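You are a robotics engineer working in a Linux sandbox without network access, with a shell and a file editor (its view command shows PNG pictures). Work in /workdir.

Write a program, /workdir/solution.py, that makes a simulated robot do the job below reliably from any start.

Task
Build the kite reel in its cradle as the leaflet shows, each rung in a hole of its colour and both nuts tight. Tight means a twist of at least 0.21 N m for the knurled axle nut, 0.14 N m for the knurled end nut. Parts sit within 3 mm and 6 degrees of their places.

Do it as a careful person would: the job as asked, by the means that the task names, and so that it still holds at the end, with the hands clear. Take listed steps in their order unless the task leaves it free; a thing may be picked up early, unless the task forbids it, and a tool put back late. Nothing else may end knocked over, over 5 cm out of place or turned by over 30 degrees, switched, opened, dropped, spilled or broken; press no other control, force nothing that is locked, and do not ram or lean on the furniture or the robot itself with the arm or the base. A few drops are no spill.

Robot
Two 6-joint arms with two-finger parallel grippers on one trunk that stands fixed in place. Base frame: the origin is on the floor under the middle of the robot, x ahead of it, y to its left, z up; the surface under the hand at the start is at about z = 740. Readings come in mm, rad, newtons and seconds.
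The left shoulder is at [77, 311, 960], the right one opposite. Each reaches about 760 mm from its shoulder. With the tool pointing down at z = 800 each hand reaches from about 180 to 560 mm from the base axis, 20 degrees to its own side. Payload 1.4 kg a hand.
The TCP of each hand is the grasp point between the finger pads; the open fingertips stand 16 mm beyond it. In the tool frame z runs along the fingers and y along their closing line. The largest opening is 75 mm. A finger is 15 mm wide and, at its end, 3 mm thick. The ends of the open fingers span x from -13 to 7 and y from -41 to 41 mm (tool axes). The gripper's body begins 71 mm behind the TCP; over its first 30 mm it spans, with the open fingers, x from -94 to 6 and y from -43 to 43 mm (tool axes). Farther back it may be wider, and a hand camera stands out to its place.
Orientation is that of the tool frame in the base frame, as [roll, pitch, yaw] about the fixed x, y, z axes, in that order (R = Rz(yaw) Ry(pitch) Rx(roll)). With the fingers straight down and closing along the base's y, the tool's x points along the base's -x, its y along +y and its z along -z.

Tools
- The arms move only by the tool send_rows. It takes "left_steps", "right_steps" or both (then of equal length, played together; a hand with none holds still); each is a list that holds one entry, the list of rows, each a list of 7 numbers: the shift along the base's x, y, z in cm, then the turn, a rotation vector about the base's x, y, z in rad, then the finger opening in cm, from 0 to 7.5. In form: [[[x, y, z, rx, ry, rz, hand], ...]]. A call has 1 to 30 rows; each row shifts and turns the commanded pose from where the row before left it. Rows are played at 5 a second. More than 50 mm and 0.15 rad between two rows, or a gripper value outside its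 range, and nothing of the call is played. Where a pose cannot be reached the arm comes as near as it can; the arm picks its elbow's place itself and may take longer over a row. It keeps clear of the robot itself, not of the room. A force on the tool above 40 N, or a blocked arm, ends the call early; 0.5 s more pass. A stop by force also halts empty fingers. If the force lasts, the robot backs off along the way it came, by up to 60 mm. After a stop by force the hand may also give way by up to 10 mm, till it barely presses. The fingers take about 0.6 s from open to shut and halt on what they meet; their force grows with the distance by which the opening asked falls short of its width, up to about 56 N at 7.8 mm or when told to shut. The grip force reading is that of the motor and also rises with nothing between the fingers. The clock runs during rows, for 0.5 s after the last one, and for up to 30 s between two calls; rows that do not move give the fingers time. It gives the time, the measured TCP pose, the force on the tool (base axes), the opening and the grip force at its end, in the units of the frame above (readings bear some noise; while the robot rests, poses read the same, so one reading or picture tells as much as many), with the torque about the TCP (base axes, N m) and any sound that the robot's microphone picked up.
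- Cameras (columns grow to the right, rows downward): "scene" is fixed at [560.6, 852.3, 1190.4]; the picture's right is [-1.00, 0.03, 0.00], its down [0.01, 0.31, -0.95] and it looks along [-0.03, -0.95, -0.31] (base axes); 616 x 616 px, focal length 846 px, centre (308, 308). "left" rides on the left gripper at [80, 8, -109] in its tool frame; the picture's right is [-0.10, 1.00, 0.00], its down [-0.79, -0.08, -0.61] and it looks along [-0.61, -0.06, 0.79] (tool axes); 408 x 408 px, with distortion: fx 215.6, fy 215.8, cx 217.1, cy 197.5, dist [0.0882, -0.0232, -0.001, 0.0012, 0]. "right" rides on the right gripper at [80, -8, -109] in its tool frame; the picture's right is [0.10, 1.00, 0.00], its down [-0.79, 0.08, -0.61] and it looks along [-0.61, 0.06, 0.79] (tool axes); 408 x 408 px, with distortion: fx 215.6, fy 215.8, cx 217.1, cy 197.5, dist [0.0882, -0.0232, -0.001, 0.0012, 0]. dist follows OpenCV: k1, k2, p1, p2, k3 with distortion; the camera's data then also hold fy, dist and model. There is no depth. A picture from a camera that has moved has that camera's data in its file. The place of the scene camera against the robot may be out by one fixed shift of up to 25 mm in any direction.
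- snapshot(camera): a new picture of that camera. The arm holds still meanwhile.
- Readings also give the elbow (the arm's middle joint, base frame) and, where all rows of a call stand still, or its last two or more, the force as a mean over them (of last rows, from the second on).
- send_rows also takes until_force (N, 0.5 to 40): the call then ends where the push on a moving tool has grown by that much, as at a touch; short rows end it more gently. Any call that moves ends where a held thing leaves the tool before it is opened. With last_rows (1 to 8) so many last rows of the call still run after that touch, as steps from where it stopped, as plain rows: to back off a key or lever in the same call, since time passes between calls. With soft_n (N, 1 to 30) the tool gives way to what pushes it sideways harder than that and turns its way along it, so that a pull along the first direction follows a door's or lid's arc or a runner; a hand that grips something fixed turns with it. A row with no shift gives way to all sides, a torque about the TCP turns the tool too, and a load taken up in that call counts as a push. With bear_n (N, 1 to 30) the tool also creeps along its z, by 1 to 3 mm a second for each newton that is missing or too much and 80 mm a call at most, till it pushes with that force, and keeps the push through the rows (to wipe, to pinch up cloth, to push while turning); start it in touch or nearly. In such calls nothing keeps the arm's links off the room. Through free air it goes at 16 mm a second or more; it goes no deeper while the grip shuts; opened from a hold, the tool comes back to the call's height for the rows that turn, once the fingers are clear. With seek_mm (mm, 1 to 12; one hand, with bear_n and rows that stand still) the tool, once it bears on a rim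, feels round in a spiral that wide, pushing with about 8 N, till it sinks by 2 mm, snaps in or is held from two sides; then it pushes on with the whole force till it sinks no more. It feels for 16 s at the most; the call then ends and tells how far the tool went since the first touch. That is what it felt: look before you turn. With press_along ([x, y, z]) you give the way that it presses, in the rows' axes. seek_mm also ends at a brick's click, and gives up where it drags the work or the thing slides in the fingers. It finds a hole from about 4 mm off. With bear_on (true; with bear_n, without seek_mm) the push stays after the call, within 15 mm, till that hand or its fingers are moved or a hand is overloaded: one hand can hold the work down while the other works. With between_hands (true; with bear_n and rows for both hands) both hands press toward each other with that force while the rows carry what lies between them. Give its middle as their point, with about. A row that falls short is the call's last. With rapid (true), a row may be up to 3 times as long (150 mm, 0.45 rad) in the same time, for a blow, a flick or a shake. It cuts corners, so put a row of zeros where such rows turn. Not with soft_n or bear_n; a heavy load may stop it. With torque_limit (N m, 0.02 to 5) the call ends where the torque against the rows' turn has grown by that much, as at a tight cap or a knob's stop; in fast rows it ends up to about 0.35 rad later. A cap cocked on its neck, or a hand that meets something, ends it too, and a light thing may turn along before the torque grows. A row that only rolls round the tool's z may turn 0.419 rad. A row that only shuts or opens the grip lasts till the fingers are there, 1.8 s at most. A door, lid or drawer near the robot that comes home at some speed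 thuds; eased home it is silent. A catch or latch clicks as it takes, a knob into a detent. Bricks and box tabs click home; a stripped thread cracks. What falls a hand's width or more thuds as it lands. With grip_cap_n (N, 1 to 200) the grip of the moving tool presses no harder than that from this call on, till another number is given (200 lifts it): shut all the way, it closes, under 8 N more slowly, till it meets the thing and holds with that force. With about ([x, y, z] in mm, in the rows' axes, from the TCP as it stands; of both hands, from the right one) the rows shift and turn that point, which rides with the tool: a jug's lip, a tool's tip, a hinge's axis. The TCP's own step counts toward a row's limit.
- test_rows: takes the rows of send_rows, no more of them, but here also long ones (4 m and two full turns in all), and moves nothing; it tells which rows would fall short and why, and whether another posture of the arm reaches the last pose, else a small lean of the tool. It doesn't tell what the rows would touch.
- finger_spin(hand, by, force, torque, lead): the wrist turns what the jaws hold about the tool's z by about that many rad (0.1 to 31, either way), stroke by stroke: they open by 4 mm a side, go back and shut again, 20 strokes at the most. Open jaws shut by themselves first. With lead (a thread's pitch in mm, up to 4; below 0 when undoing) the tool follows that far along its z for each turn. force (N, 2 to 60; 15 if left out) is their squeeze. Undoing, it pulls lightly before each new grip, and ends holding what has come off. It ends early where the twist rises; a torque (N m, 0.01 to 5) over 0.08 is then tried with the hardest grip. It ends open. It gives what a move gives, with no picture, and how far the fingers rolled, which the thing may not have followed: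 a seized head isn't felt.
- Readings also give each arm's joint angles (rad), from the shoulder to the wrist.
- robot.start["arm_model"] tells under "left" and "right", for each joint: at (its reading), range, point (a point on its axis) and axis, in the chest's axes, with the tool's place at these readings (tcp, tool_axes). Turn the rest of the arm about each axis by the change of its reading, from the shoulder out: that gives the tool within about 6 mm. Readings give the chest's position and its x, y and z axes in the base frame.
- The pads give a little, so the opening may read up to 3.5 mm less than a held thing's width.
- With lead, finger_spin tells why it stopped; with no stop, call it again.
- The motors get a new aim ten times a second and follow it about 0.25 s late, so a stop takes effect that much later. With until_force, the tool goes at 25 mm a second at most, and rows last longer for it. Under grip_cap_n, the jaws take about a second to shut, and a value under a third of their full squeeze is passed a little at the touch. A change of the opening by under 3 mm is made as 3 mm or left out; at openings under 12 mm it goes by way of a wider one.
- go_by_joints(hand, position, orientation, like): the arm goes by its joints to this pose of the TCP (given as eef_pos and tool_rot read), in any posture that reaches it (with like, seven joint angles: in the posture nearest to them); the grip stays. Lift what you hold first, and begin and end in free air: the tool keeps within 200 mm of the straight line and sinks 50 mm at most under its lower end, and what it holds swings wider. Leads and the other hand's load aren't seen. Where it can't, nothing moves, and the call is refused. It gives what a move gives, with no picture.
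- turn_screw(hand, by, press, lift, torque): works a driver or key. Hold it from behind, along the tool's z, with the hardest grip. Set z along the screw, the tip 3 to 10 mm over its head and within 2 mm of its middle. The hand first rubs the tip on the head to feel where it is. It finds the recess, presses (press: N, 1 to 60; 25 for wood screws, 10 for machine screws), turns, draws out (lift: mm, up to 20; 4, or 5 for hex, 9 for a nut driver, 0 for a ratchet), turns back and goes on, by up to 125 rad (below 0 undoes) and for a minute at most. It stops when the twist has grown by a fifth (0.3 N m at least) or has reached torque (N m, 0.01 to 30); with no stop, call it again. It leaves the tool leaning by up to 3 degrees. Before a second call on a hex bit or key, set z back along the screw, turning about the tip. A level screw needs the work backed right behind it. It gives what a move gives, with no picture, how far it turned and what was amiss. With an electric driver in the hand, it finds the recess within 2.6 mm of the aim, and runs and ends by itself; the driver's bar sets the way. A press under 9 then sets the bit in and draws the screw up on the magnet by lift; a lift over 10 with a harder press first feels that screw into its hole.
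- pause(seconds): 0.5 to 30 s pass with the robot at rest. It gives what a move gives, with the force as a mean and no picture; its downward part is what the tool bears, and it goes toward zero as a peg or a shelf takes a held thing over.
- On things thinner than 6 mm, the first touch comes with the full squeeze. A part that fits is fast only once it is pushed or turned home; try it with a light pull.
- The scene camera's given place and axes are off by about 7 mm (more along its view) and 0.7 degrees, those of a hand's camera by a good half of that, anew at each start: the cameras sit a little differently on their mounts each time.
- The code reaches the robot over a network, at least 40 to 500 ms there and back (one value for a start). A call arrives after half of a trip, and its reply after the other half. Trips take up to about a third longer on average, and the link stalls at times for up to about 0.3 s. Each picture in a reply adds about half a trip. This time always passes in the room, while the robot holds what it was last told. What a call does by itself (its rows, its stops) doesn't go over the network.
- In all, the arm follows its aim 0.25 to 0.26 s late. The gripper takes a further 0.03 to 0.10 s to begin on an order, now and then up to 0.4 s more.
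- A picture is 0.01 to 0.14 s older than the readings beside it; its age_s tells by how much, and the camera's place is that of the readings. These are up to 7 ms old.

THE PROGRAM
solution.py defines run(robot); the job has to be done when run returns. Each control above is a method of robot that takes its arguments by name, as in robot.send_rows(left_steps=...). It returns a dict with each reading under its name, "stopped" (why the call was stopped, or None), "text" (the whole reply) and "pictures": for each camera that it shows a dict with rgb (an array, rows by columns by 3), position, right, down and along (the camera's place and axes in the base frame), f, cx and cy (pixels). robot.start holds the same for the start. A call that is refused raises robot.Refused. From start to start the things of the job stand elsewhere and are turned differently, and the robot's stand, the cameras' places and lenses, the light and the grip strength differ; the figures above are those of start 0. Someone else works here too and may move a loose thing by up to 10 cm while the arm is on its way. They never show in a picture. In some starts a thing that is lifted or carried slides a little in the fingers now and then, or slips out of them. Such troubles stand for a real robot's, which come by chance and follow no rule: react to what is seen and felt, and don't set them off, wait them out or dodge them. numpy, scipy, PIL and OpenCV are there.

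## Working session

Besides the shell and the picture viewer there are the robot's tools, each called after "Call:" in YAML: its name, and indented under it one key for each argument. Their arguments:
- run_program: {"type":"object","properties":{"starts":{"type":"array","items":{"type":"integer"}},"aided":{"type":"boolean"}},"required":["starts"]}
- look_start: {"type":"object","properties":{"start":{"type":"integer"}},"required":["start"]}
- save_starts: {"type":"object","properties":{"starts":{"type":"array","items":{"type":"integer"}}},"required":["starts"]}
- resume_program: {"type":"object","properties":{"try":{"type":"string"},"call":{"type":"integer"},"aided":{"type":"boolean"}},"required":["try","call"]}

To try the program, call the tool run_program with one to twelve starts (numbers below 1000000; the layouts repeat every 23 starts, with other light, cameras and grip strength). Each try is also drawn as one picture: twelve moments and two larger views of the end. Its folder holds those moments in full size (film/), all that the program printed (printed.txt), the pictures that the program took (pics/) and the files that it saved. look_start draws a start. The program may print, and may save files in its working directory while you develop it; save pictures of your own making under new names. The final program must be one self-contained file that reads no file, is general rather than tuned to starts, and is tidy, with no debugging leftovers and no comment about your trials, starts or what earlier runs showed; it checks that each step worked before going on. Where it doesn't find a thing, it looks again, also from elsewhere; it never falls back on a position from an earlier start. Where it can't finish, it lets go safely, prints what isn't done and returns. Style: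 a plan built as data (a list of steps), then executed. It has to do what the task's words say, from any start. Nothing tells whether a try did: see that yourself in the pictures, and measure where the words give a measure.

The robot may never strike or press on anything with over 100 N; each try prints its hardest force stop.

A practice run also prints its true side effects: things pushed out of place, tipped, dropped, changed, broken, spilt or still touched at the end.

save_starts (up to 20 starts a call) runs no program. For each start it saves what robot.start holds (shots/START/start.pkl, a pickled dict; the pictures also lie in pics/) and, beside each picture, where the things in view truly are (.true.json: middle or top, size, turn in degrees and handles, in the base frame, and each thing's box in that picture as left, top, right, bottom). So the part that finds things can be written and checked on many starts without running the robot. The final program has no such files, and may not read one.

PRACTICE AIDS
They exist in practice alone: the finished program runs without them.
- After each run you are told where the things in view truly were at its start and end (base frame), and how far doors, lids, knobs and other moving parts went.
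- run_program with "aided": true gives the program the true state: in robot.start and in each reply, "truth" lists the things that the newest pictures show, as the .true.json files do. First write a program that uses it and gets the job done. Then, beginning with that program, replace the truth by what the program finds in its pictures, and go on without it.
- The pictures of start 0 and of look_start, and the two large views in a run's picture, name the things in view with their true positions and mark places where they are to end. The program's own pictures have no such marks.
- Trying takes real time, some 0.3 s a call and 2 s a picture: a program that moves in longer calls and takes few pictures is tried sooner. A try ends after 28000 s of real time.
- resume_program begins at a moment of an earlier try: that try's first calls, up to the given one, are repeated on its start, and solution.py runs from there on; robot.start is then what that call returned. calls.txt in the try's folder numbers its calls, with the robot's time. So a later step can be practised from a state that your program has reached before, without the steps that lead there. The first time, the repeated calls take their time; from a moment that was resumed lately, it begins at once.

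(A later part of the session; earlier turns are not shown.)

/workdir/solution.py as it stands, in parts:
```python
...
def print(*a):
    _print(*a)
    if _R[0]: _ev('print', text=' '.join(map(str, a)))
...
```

```bash
cd /workdir && cat dev/cfg.json && wc -l src/* && diff /tmp/src_030/70_grips.py src/70_grips.py; for f in src/*; do cmp -s $f /tmp/src_030/$(basename $f) || echo "differs: $f"; done
```

```text
{"until":0}
    17 src/00_head.py
   163 src/10_geometry.py
   135 src/20_solids.py
    67 src/25_kinds.py
   102 src/30_vision.py
   224 src/35_fit.py
   224 src/40_find.py
   270 src/50_arm.py
   203 src/60_survey.py
   258 src/70_grips.py
   434 src/75_handling.py
   117 src/80_plan.py
    48 src/90_run.py
  2262 total
173,174c173,174
<     spans = ((-40, 40), (55, 90), (-50, 50)) if arm.load else ((-60, 60), (40, 70), (-105, 105))
<     sway, tilt, roll = (rad(RANDOM.uniform(*span, 6000)) for span in spans)
---
>     spans = ((-40, 40), (55, 85), (-40, 40)) if arm.load else ((-60, 60), (40, 70), (-105, 105))
>     sway, tilt, roll = (rad(RANDOM.uniform(*span, 12000 if arm.load else 6000)) for span in spans)
186,194c186,199
< def pulling(arm, spot, pull, cloud):
<     """The easiest tool poses that take the tip from the spot along the pull, or None. The hand may rear up on the way."""
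<     def cost_of(ways):
<         lean = 1 - np.abs((ways[:, 1] @ arm.grasp)[:, 2, 2]) if arm.load else 0
<         return strain(arm, ways, cloud, 0, with_load=bool(arm.load)) + 40 * lean
< 
<     tools = touching(arm, spot, unit(pull * [1, 1, 0]))
<     cost = cost_of(np.stack([tools, drawn(tools, 0, 20 if arm.load else 8), drawn(tools, *HOVER)], -3))
<     tools = tools[np.argsort(cost)[:min(40, np.isfinite(cost).sum())]]
---
> def pulling_cost(arm, ways, cloud):
>     lean = 1 - np.abs((ways[:, 1] @ arm.grasp)[:, 2, 2]) if arm.load else 0
>     return strain(arm, ways, cloud, 0, with_load=bool(arm.load)) + 40 * lean
> 
> 
> def footholds(arm, spot, ahead, cloud):
>     """The easiest tool poses from which to pull ahead with the tip on the spot."""
>     tools = touching(arm, spot, ahead)
>     cost = pulling_cost(arm, np.stack([tools, drawn(tools, 0, 20 if arm.load else 8), drawn(tools, *HOVER)], -3), cloud)
>     return tools[np.argsort(cost)[:min(40, np.isfinite(cost).sum())]]
> 
> 
> def pulling(arm, tools, spot, pull, cloud):
>     """The easiest way from one of the tool poses that takes the tip along the pull, or None. The hand may swing on the way."""
196c201,202
<     swings = facing @ turn(Y, np.outer(rad([0, 10, 20]), share)) @ inverse(facing)
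---
>     sway, rear = rad([(0, 0), (0, 10), (0, 20), (9, 0), (-9, 0), (16, 0), (-16, 0)][:7 if arm.load else 3]).T
>     swings = facing @ turn(Z, np.outer(sway, share)) @ turn(Y, np.outer(rear, share)) @ inverse(facing)
199c205
<     cost = cost_of(np.concatenate([drawn(ways[:, -1:], 0, pull[2]), ways, drawn(ways[:, -1:], 0, 25)], 1))
---
>     cost = pulling_cost(arm, np.concatenate([drawn(ways[:, -1:], 0, pull[2]), ways, drawn(ways[:, -1:], 0, 25)], 1), cloud)
212c218
<     """A way to pull a flat part to a bare spot that will do, or None."""
---
>     """A way to pull a flat part to a bare spot that will do, or with a rake at least part of the way; None if there is none."""
221c227,228
<     for arm in sorted(arms, key=lambda arm: norm(middle - place(arm.model.base))):
---
>     arms = sorted(arms, key=lambda arm: norm(middle - place(arm.model.base)))
>     for share, arm in product((1.0, 0.36) if arms[0].load else (1.0,), arms):
229,232c236,243
<             ways = (pulling(arm, spot, pull, cloud) for spot in pulling_spots(arm, part, unit(pull * [1, 1, 0])))
<             tools = next((tools for tools in ways if tools is not None), None)
<             if tools is not None and will_do(shift(middle + pull)):
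<                 return Drag(arm, part, tools, pull)
---
>             ahead, tools, reached = unit(pull * [1, 1, 0]), None, False
>             for spot in pulling_spots(arm, part, ahead):
>                 if tools is None and len(starts := footholds(arm, spot, ahead, cloud)):
>                     tools, reached = pulling(arm, starts, spot, share * pull, cloud), True
>             if not reached:
>                 remote[unit(pulls * [1, 1, 0]) @ ahead > np.cos(rad(4))] = np.inf
>             elif tools is not None and will_do(shift(middle + pull)):
>                 return Drag(arm, part, tools, share * pull)
239c250
<     for tilts, kind in product(((53, 58, 63), (35, 42)), (SLEEVE, *RUNGS.values())):
---
>     for tilts, kind in product(((53, 58, 63), (42, 35)), (SLEEVE, *RUNGS.values())):
differs: src/60_survey.py
differs: src/70_grips.py
```

```bash
cd /workdir && cat src/70_grips.py
```

```text
# ----------------------------------------------------------------------------
# Choosing grips
# ----------------------------------------------------------------------------
LEAST_ROOM = 1.8
HEADINGS = turn(Z, rad(np.arange(0, 360, 5)))
HOVER = (30, 33)
RETREAT = (55, 8)
STROKE_STEP = rad(7.5)


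@dataclass
class Seat:
    """Where a part is to rest, the heights over that at which it may catch, and the marks of the reel to steer by."""
    pose: np.ndarray
    snags: list
    marks: list

    @property
    def rise(self):
        return self.snags[0]


@dataclass
class Choice:
    """A way to take a part: with which arm, the tool's pose in the part's frame, and how wide to open."""
    cost: float
    arm: Arm
    part: Part
    grip: np.ndarray
    opening: float


def grip_pose(kind, tilt, bite, lead):
    tool = leaning(0, rad(tilt))
    return shift(-lead, 0, kind.height / 2 - bite - carry(tool, FINGER.corners)[:, 2].min()) @ tool


def grips(kind, tilts, bites, leads):
    """Grips in the kind's own frame, each with a cost for being less liked, the cheapest first."""
    ranked = [(i + 3 * j + k, grip_pose(kind, tilt, bite, lead))
              for (i, tilt), (j, bite), (k, lead) in product(enumerate(tilts), enumerate(bites), enumerate(leads))]
    return sorted(ranked, key=lambda entry: entry[0])


def lifting_grips(kind, pose):
    """Ranked grips that need only lift a part. One that lies on its side is also taken across its middle or an end."""
    ranked = grips(kind, kind.tilts, kind.bites, kind.leads)
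    if not on_its_side(pose):
        return ranked + grips(kind, (35, 20, 5), kind.bites[:2], (4,)) + grips(kind, (72, 77, 82), (10,), (12,))
    tools = leaning(0, rad([90, 110, 70, 130, 50, 143]))
    too_deep = carry(tools, FINGER.corners)[..., 0].max(-1) - kind.radius + 2.5
    tools = tools @ shift(2, 0, -(too_deep + 2 * tools[:, 0, 0]) / tools[:, 0, 2])
    return ranked + [(k + 3 * abs(end), shift(0, 0, 0.26 * kind.height * end) @ tool) for end in (0, 1, -1) for k, tool in enumerate(tools)]


def release_height(kind, grip):
    """How far above its seat a part is let go, so that the fingers stay clear of what it will rest on."""
    return max(0.0, 0.5 - kind.height / 2 - carry(grip, FINGER.corners)[:, 2].min())


def way_in(tools):
    """The poses that a hand passes to take a part and lift it."""
    return np.stack([drawn(tools, *way) for way in ((0, 0), (0, 6), (12, 16), HOVER, (0, 30))], -3)


def way_down(tools, rise):
    """The poses that a hand passes to lower a part and leave it."""
    heights = np.linspace(0, rise + 10, int(rise / 35) + 3)
    return np.stack([drawn(tools, 0, up) for up in heights] + [drawn(tools, *RETREAT)], -3)


def strain(arm, ways, cloud, opening, with_load=False):
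    """For each way through tool poses, how tight, awkward and stretched it is; infinite where the arm can't follow it."""
    q, possible = arm.model.solve(ways)
    able, cost = possible.all(-1), np.full(len(ways), np.inf)
    solids = arm.solids() if with_load else hand_solids(arm.hand, opening)
    if able.any():
        able[able] = arm.clearance(q[able, 0], cloud, solids) > LEAST_ROOM
    if able.any():
        q = q[able]
        room = arm.clearance(q.reshape(-1, 6), cloud, solids).reshape(q.shape[:2])
        tight = np.where(room > LEAST_ROOM, np.maximum(12 - room, 0) ** 2 / 12, np.inf).mean(1)
        awkward = 2 * (q[..., 4] ** 2).max(1) + 40 * np.maximum(0.15 - arm.model.to_limits(q).min(1), 0)
        cost[able] = tight + awkward + 0.45 / q[..., 2].min(1) ** 2
    return cost


def seating_costs(arm, kind, grip, seat, cloud):
    """The tool's pose on letting go and its strain, for each heading."""
    tools = drawn(seat.pose @ HEADINGS @ grip, 0, release_height(kind, grip))
    return tools, strain(arm, way_down(tools, seat.rise), cloud, kind.width + 12)


def blindness(arm, tools, part, screens):
    """A cost for each tool pose from which other parts hide this one from the hand's camera."""
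    eyes = place(np.stack([tools, drawn(tools, *HOVER)]) @ arm.model.mount).reshape(-1, 3)
    near = [solid for solid in screens if solid.distance(place(part.pose)) < 170]
    hidden = np.any([solid.hides(eyes, place(part.pose), 2.0) for solid in near] + [np.zeros(len(eyes), bool)], 0)
    return 4 * hidden.reshape(2, -1).sum(0)


def repeats(shop, tools):
    """How often grips much like these have been tried before."""
    return sum((norm(place(tools) - place(tried), axis=-1) < 20) & (norm((tools - tried)[..., :3, :3], axis=(-2, -1)) < 0.37)
               for tried in shop.tried)


def choose(shop, parts, seat=None, ranked=None, arms=None):
    """The easiest way to take one of the parts to the seat, or without a seat just to lift it; None if there is none."""
    kind, arms, best, lowest_cost = parts[0].kind, arms or shop.arms, None, np.inf
    if ranked is None:
        ranked = grips(kind, kind.tilts, kind.bites, kind.leads) if seat else lifting_grips(kind, parts[0].pose)
    clouds = {(arm, part): shop.cloud(arm, part) for arm in arms for part in parts}
    screens = {part: shop.screens(part) for part in parts}
    for (rank, grip), arm in product(ranked, arms):
        onward = None if seat else 0.0
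        for part in parts:
            lying = on_its_side(part.pose)
            flips = (0, np.pi) if lying and kind.reversible else (0,)
            for (narrow, spare), flip in product(enumerate((18, 10, 6) if lying else (18, 10)), flips):
                if rank + 2 * narrow + (2 if onward is None else np.min(onward)) > lowest_cost:
                    continue
                options = turn(X, flip) @ HEADINGS @ grip
                cost = rank + 2 * narrow + strain(arm, way_in(part.pose @ options), clouds[arm, part], kind.width + spare)
                if cost.min() >= lowest_cost:
                    continue
                if onward is None:
                    onward = seating_costs(arm, kind, grip, seat, clouds[arm, part])[1]
                    onward = np.tile(onward.reshape(kind.turns, -1).min(0), kind.turns)
                cost += onward + blindness(arm, part.pose @ options, part, screens[part]) + 10 * repeats(shop, part.pose @ options)
                if cost.min() < lowest_cost:
                    lowest_cost = cost.min()
                    best = Choice(lowest_cost, arm, part, options[cost.argmin()], kind.width + spare)
    return best


def handy(shop, kind, seat, pose):
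    """Whether a part of that kind could be taken to the seat if it lay at that pose."""
    part, later = Part(kind, pose), copy(shop)
    later.parts = [other for other in shop.parts if other.fitted or other.kind is not kind] + [part]
    return choose(later, [part], seat) is not None


def choose_strokes(shop, nut, travel):
    """The arm and its poses in the nut's frame for turning it clockwise, from the start of a stroke to its end."""
    best, headings = (np.inf, None, None), turn(Z, STROKE_STEP * np.arange(48))
    for arm, (rank, tilt) in product(shop.arms, enumerate((68, 62, 56))):
        options = headings @ grip_pose(nut.kind, tilt, nut.kind.bites[0] + 1, 4.5)
        tools = nut.pose @ options
        ways = np.stack([tools, drawn(tools, 0, -travel), drawn(tools, *HOVER)], -3)
        cost = strain(arm, ways, shop.cloud(arm, nut), nut.kind.width + 12)
        for count in range(6, 15, 2):
            strokes = (np.arange(len(tools))[:, None] - np.arange(count + 1)) % len(tools)
            total = cost[strokes].max(1) + 0.7 * rank + 90 / count
            if total.min() < best[0]:
                best = (total.min(), arm, options[strokes[total.argmin()]])
    return best[1:]


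@dataclass
class Drag:
    """A way to pull a flat part along: the tool's poses and how far the part goes."""
    arm: Arm
    part: Part
    tools: np.ndarray
    pull: np.ndarray


def touching(arm, spot, ahead):
    """Tool poses with the shut fingertips on the spot, or the foot of the load, which must not lean far ahead."""
    spans = ((-40, 40), (55, 85), (-40, 40)) if arm.load else ((-60, 60), (40, 70), (-105, 105))
    sway, tilt, roll = (rad(RANDOM.uniform(*span, 12000 if arm.load else 6000)) for span in spans)
    tools = leaning(arm.bearing(spot) + sway, tilt, roll)
    if not arm.load:
        tips = carry(tools, np.vstack([finger.corners[:6] for finger in hand_solids(arm.hand, 0)[:2]]))
        return shift(spot - tips[np.arange(len(tips)), tips[..., 2].argmin(1)]) @ tools
    held = tools @ arm.grasp
    slope = held[:, :3, 2] / held[:, 2:3, 2]
    sunk = held[:, 2, 3] - carry(held, np.vstack([solid.corners for solid in arm.load.solids(np.eye(4))]))[..., 2].min(1)
    feet = place(held) - slope * (sunk[:, None] - 6) - [0, 0, 6]
    return (shift(spot - feet) @ tools)[(slope @ ahead < 0.47) & (norm(slope, axis=1) < 1.4)]


def pulling_cost(arm, ways, cloud):
    lean = 1 - np.abs((ways[:, 1] @ arm.grasp)[:, 2, 2]) if arm.load else 0
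    return strain(arm, ways, cloud, 0, with_load=bool(arm.load)) + 40 * lean


def footholds(arm, spot, ahead, cloud):
    """The easiest tool poses from which to pull ahead with the tip on the spot."""
    tools = touching(arm, spot, ahead)
    cost = pulling_cost(arm, np.stack([tools, drawn(tools, 0, 20 if arm.load else 8), drawn(tools, *HOVER)], -3), cloud)
    return tools[np.argsort(cost)[:min(40, np.isfinite(cost).sum())]]


def pulling(arm, tools, spot, pull, cloud):
    """The easiest way from one of the tool poses that takes the tip along the pull, or None. The hand may swing on the way."""
    share, facing = np.linspace(0, 1, 8), turn(Z, arm.bearing(spot))
    sway, rear = rad([(0, 0), (0, 10), (0, 20), (9, 0), (-9, 0), (16, 0), (-16, 0)][:7 if arm.load else 3]).T
    swings = facing @ turn(Z, np.outer(sway, share)) @ turn(Y, np.outer(rear, share)) @ inverse(facing)
    moves = shift(spot + np.outer(share, pull * [1, 1, 0])) @ swings @ shift(-spot)
    ways = (moves[:, None] @ tools[:, None]).reshape(-1, len(share), 4, 4)
    cost = pulling_cost(arm, np.concatenate([drawn(ways[:, -1:], 0, pull[2]), ways, drawn(ways[:, -1:], 0, 25)], 1), cloud)
    return shift(0, 0, share * pull[2]) @ ways[cost.argmin()] if np.isfinite(cost).any() else None


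def pulling_spots(arm, part, ahead):
    """Where a load is put behind a part. Fingertips press behind its middle, so that it tips late at an edge."""
    kind, middle = part.kind, place(part.pose)
    if arm.load:
        return [middle + [0, 0, 4.5 - kind.height / 2] - (kind.radius + arm.load.kind.radius + 6) * ahead]
    return middle + [0, 0, kind.drums[0].high] - kind.radius * np.outer([0.55, 0.3, 0.05], ahead)


def choose_drag(shop, part, arms, will_do):
    """A way to pull a flat part to a bare spot that will do, or with a rake at least part of the way; None if there is none."""
    kind, middle = part.kind, place(part.pose)
    pulls = GRID[::3, ::3].reshape(-1, 3) + [0, 0, kind.height / 2 - 8] - middle
    spare = shop.bench.room(shop.standing(part))[::3, ::3].ravel() - kind.radius
    usable = (spare > 3) & (norm(pulls, axis=1) > 48) & (norm(pulls, axis=1) < 150)
    pulls, cramped = pulls[usable], np.maximum(25 - spare[usable], 0)
    raised = shop.bench.cradle | (shop.bench.ours > 0) & (bed_of(part) == BENCH)
    in_the_way = np.vstack([other.points() for other in shop.standing(part)] + [GRID[raised]])
    in_the_way = in_the_way[in_the_way[:, 2] < middle[2] + kind.height] - middle
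    arms = sorted(arms, key=lambda arm: norm(middle - place(arm.model.base)))
    for share, arm in product((1.0, 0.36) if arms[0].load else (1.0,), arms):
        cloud, out = shop.cloud(arm, part), norm((middle + pulls - place(arm.model.base))[:, :2], axis=1)
        remote = np.where(out < 710, norm(pulls, axis=1) + 2 * cramped + 3 * np.maximum(out - 650, 0), np.inf)
        while np.isfinite(remote).any():
            pull = pulls[remote.argmin()]
            remote[norm(pulls - pull, axis=1) < 20] = np.inf
            if norm((in_the_way - np.linspace(0.2, 1, 9)[:, None, None] * pull)[..., :2], axis=-1).min() < kind.radius:
                continue
            ahead, tools, reached = unit(pull * [1, 1, 0]), None, False
            for spot in pulling_spots(arm, part, ahead):
                if tools is None and len(starts := footholds(arm, spot, ahead, cloud)):
                    tools, reached = pulling(arm, starts, spot, share * pull, cloud), True
            if not reached:
                remote[unit(pulls * [1, 1, 0]) @ ahead > np.cos(rad(4))] = np.inf
            elif tools is not None and will_do(shift(middle + pull)):
                return Drag(arm, part, tools, share * pull)
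    return None


def choose_rake(shop, part, will_do):
    """A way for the nearest arm to take a long part by its end and pull a flat one with it, or None."""
    arm = shop.nearest(place(part.pose))
    for tilts, kind in product(((53, 58, 63), (42, 35)), (SLEEVE, *RUNGS.values())):
        choice = shop.loose(kind) and choose(shop, shop.loose(kind), None, grips(kind, tilts, (14, 18), (11, 7)), [arm])
        if choice:
            later, holding = copy(shop), copy(arm)
            holding.load, holding.grasp, holding.gap = choice.part, inverse(choice.grip), kind.width
            later.arms = [holding, shop.other(arm)]
            if choose_drag(later, part, [holding], will_do):
                return choice
    return None
```

```bash
cd /workdir && cp src/70_grips.py dev/70_grips_experiment.py.txt && cp /tmp/src_030/70_grips.py src/70_grips.py && echo '{}' > dev/cfg.json && sh tools/build.sh && wc -l solution.py && python -c "
import ast,sys
s=open('solution.py').read(); ast.parse(s)
import re
print([l for l in s.splitlines() if re.search(r'open\(|pickle|truth|cfg|TODO|debug',l)])
" && python -m pyflakes solution.py 2>&1 | head; cp -r src /tmp/src_032; cp solution.py /tmp/solution_032.py; diff /tmp/src_030/60_survey.py src/60_survey.py; cat src/90_run.py src/80_plan.py
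```

```text
2251 solution.py
2251 solution.py
[]
python3.13: No module named pyflakes
167a168,169
>             for view in self.views:
>                 view.paints.clear()
181a184
>         self.views = []


def stand_down(shop):
    """Sets down what is held and parks both arms. One may have to wait for the other to get out of its way."""
    first, second = sorted(shop.arms, key=lambda arm: arm.load is not None)
    with suppress(Trouble):
        shop.park(first)
    for arm in (second, first):
        if arm.load:
            set_down(shop, arm)
        shop.park(arm)


def carry_out(shop, step):
    """Does a step; after trouble it clears the hands, looks over the bench anew where that may help and tries again."""
    in_doubt = False
    for attempt in range(ATTEMPTS):
        try:
            if attempt:
                stand_down(shop)
            if in_doubt:
                shop.survey_again()
            return step.do(shop)
        except Trouble as trouble:
            print(f"Could not {step} yet: {trouble}.")
            in_doubt = not isinstance(trouble, Unhandy)
    if not isinstance(step, Gather):
        raise Trouble(f"{ATTEMPTS} tries to {step} failed")
    stand_down(shop)


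def run(robot):
    shop, to_do = Workshop(robot), ["find the reel and its parts"]
    try:
        for arm in shop.arms:
            shop.park(arm)
        for arm in shop.arms:
            shop.calibrate_arm(arm)
        shop.take_stock()
        to_do = make_plan(shop.disc)
        while to_do:
            carry_out(shop, to_do[0])
            del to_do[0]
        print("The reel is built.")
    except Exception as trouble:
        print(f"Stopped: {trouble}. Not done: {'; '.join(map(str, to_do))}.")
        with suppress(Trouble, robot.Refused):
            stand_down(shop)


# ----------------------------------------------------------------------------
# The plan
# ----------------------------------------------------------------------------
ATTEMPTS = 7


@dataclass
class Fit:
    """Puts a part on the axle or into a hole, its middle at that height over the bottom cheek."""
    kind: Kind
    height: float
    hole: int = None
    begun: bool = False

    def __str__(self):
        return f"fit the {self.kind.name}" + ("" if self.hole is None else f" in hole {self.hole}")

    def seat(self, disc):
        foot = DISC_TOP + self.height - self.kind.height / 2
        if self.hole is not None:
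            return Seat(disc @ shift(HOLES[self.hole] + [0, 0, self.height]), [DISC_TOP - foot], RINGS)
        snags = [level - foot for level in (AXLE_TOP, AXLE_SHOULDER, PIN_TOP) if level > foot + 4 and (level != PIN_TOP or self.kind is CHEEK)]
        return Seat(disc @ shift(0, 0, self.height), snags or [AXLE_TOP - foot], SLEEVED_AXLE if foot > AXLE_TOP - 20 else AXLE)

    def fetch(self, shop, seat):
        """Takes a loose part of the kind in a way that suits the seat; returns the arm and the part."""
        if not shop.loose(self.kind):
            raise Lost(f"no {self.kind.name} is to be seen")
        choice = choose(shop, shop.loose(self.kind), seat)
        if choice is None:
            bring_near(shop, shop.loose(self.kind)[0], partial(handy, shop, self.kind, seat))
            choice = choose(shop, shop.loose(self.kind), seat)
        if choice is None:
            raise Trouble(f"no arm can bring the {self.kind.name} to its place")
        take(shop, choice)
        return choice.arm, choice.part

    def do(self, shop):
        """On a repeat, a part that is missing from the bench is first looked for in the seat."""
        seat = self.seat(shop.disc)
        part = Part(self.kind, seat.pose, fitted=True)
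        if self.begun and self.kind in shop.missing() and sits(shop, part, shop.inspect(place(seat.pose)), sure=0.4):
            return shop.parts.append(part)
        arm, part = self.fetch(shop, seat)
        self.begun = True
        try:
            put(shop, arm, seat)
            part.fitted = sits(shop, part, [each.look() for each in shop.arms if each is arm or seat.marks is not RINGS])
        except Lost as trouble:
            print(f"Looking for it, as {trouble}.")
            part.pose = seat.pose
        shop.park(shop.other(arm))
        shop.park(arm)
        part.fitted = part.fitted or sits(shop, part, shop.inspect(place(seat.pose)), sure=0.36)
        if not part.fitted:
            raise Lost(f"the {self.kind.name} does not sit in its place")


@dataclass
class Tighten:
    """Turns a nut down its thread to about that height, till it takes that twist from fingers with that squeeze."""
    kind: Kind
    height: float
    pitch: float
    twist: float
    squeeze: float

    def __str__(self):
        return f"tighten the {self.kind.name}"

    def do(self, shop):
        nut = next(part for part in shop.parts if part.kind is self.kind)
        tight = tighten(shop, nut, self)
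        for arm in shop.arms:
            shop.park(arm)
        if not tight:
            raise Trouble(f"the {self.kind.name} does not get tight")


@dataclass
class Gather:
    """Brings parts nearer while the reel is still low, where they would be out of reach at their turn."""
    fits: list

    def __str__(self):
        return "gather the far parts"

    def do(self, shop):
        for k, fit in enumerate(self.fits):
            later = copy(shop)
            later.parts = [part for part in shop.parts if all(part.kind is not done.kind for done in self.fits[:k])]
            later.parts += [Part(done.kind, done.seat(shop.disc).pose, True) for done in self.fits[:k]]
            for part in shop.loose(fit.kind) if fit.hole is None else ():
                suits = partial(handy, later, fit.kind, fit.seat(shop.disc))
                if not suits(part.pose):
                    bring_near(shop, part, suits)


def make_plan(disc):
    """The leaflet's steps. The far holes come first, as the hand has to pass over the near ones."""
    holes = np.argsort(-carry(disc, HOLES)[:, 0])
    steps = [
        Fit(HUB, 25.0),
        *(Fit(RUNGS[HOLE_COLOURS[hole]], 24.3, hole) for hole in holes),
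        Fit(CHEEK, 61.0),
        Fit(STEEL, 74.3),
        Fit(AXLE_NUT, 90.3),
        Tighten(AXLE_NUT, 83.3, pitch=1.25, twist=0.27, squeeze=50),
        Fit(GUARD, 92.8),
        Fit(SLEEVE, 130.3),
        Fit(NYLON, 167.3),
        Fit(END_NUT, 186.3),
        Tighten(END_NUT, 180.3, pitch=1.0, twist=0.185, squeeze=42),
    ]
    return [Gather([step for step in steps if isinstance(step, Fit)]), *steps]
```

```bash
cd /workdir && ps aux --sort=-%mem | head -8; free -m; df -h /workdir /tmp | head
```

```text
USER       PID %CPU %MEM    VSZ   RSS TTY      STAT START   TIME COMMAND
root         1  0.7  0.3  67764 14788 ?        S<Ll Dec26   7:41 /process_api --firecracker-init --addr 0.0.0.0:2024 --max-ws-buffer-size 32768 --block-local-connections --log-vsock-port 5002 --control-vsock-port 5001 --listen-vsock-port 2024 --tcp-readiness-only --auth-required
agent    18190  0.0  0.1   7112  4216 ?        R    08:40   0:00 ps aux --sort=-%mem
agent      447  0.0  0.0   6016  3500 ?        Ss   Dec26   0:01 bash /dev/fd/3
agent    18191  0.0  0.0   7696  3296 ?        S    08:40   0:00 head -8
agent    18187  0.0  0.0   6016  3276 ?        S    08:40   0:00 bash /dev/fd/3
agent    18188  0.0  0.0   5756  2724 ?        S    08:40   0:00 bash /dev/fd/3
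               total        used        free      shared  buff/cache   available
Mem:            3984         361        3532          13         329        3623
Swap:              0           0           0
Filesystem      Size  Used Avail Use% Mounted on
/dev/vda        252G  7.2G   74G   9% /
/dev/vda        252G  7.2G   74G   9% /
```

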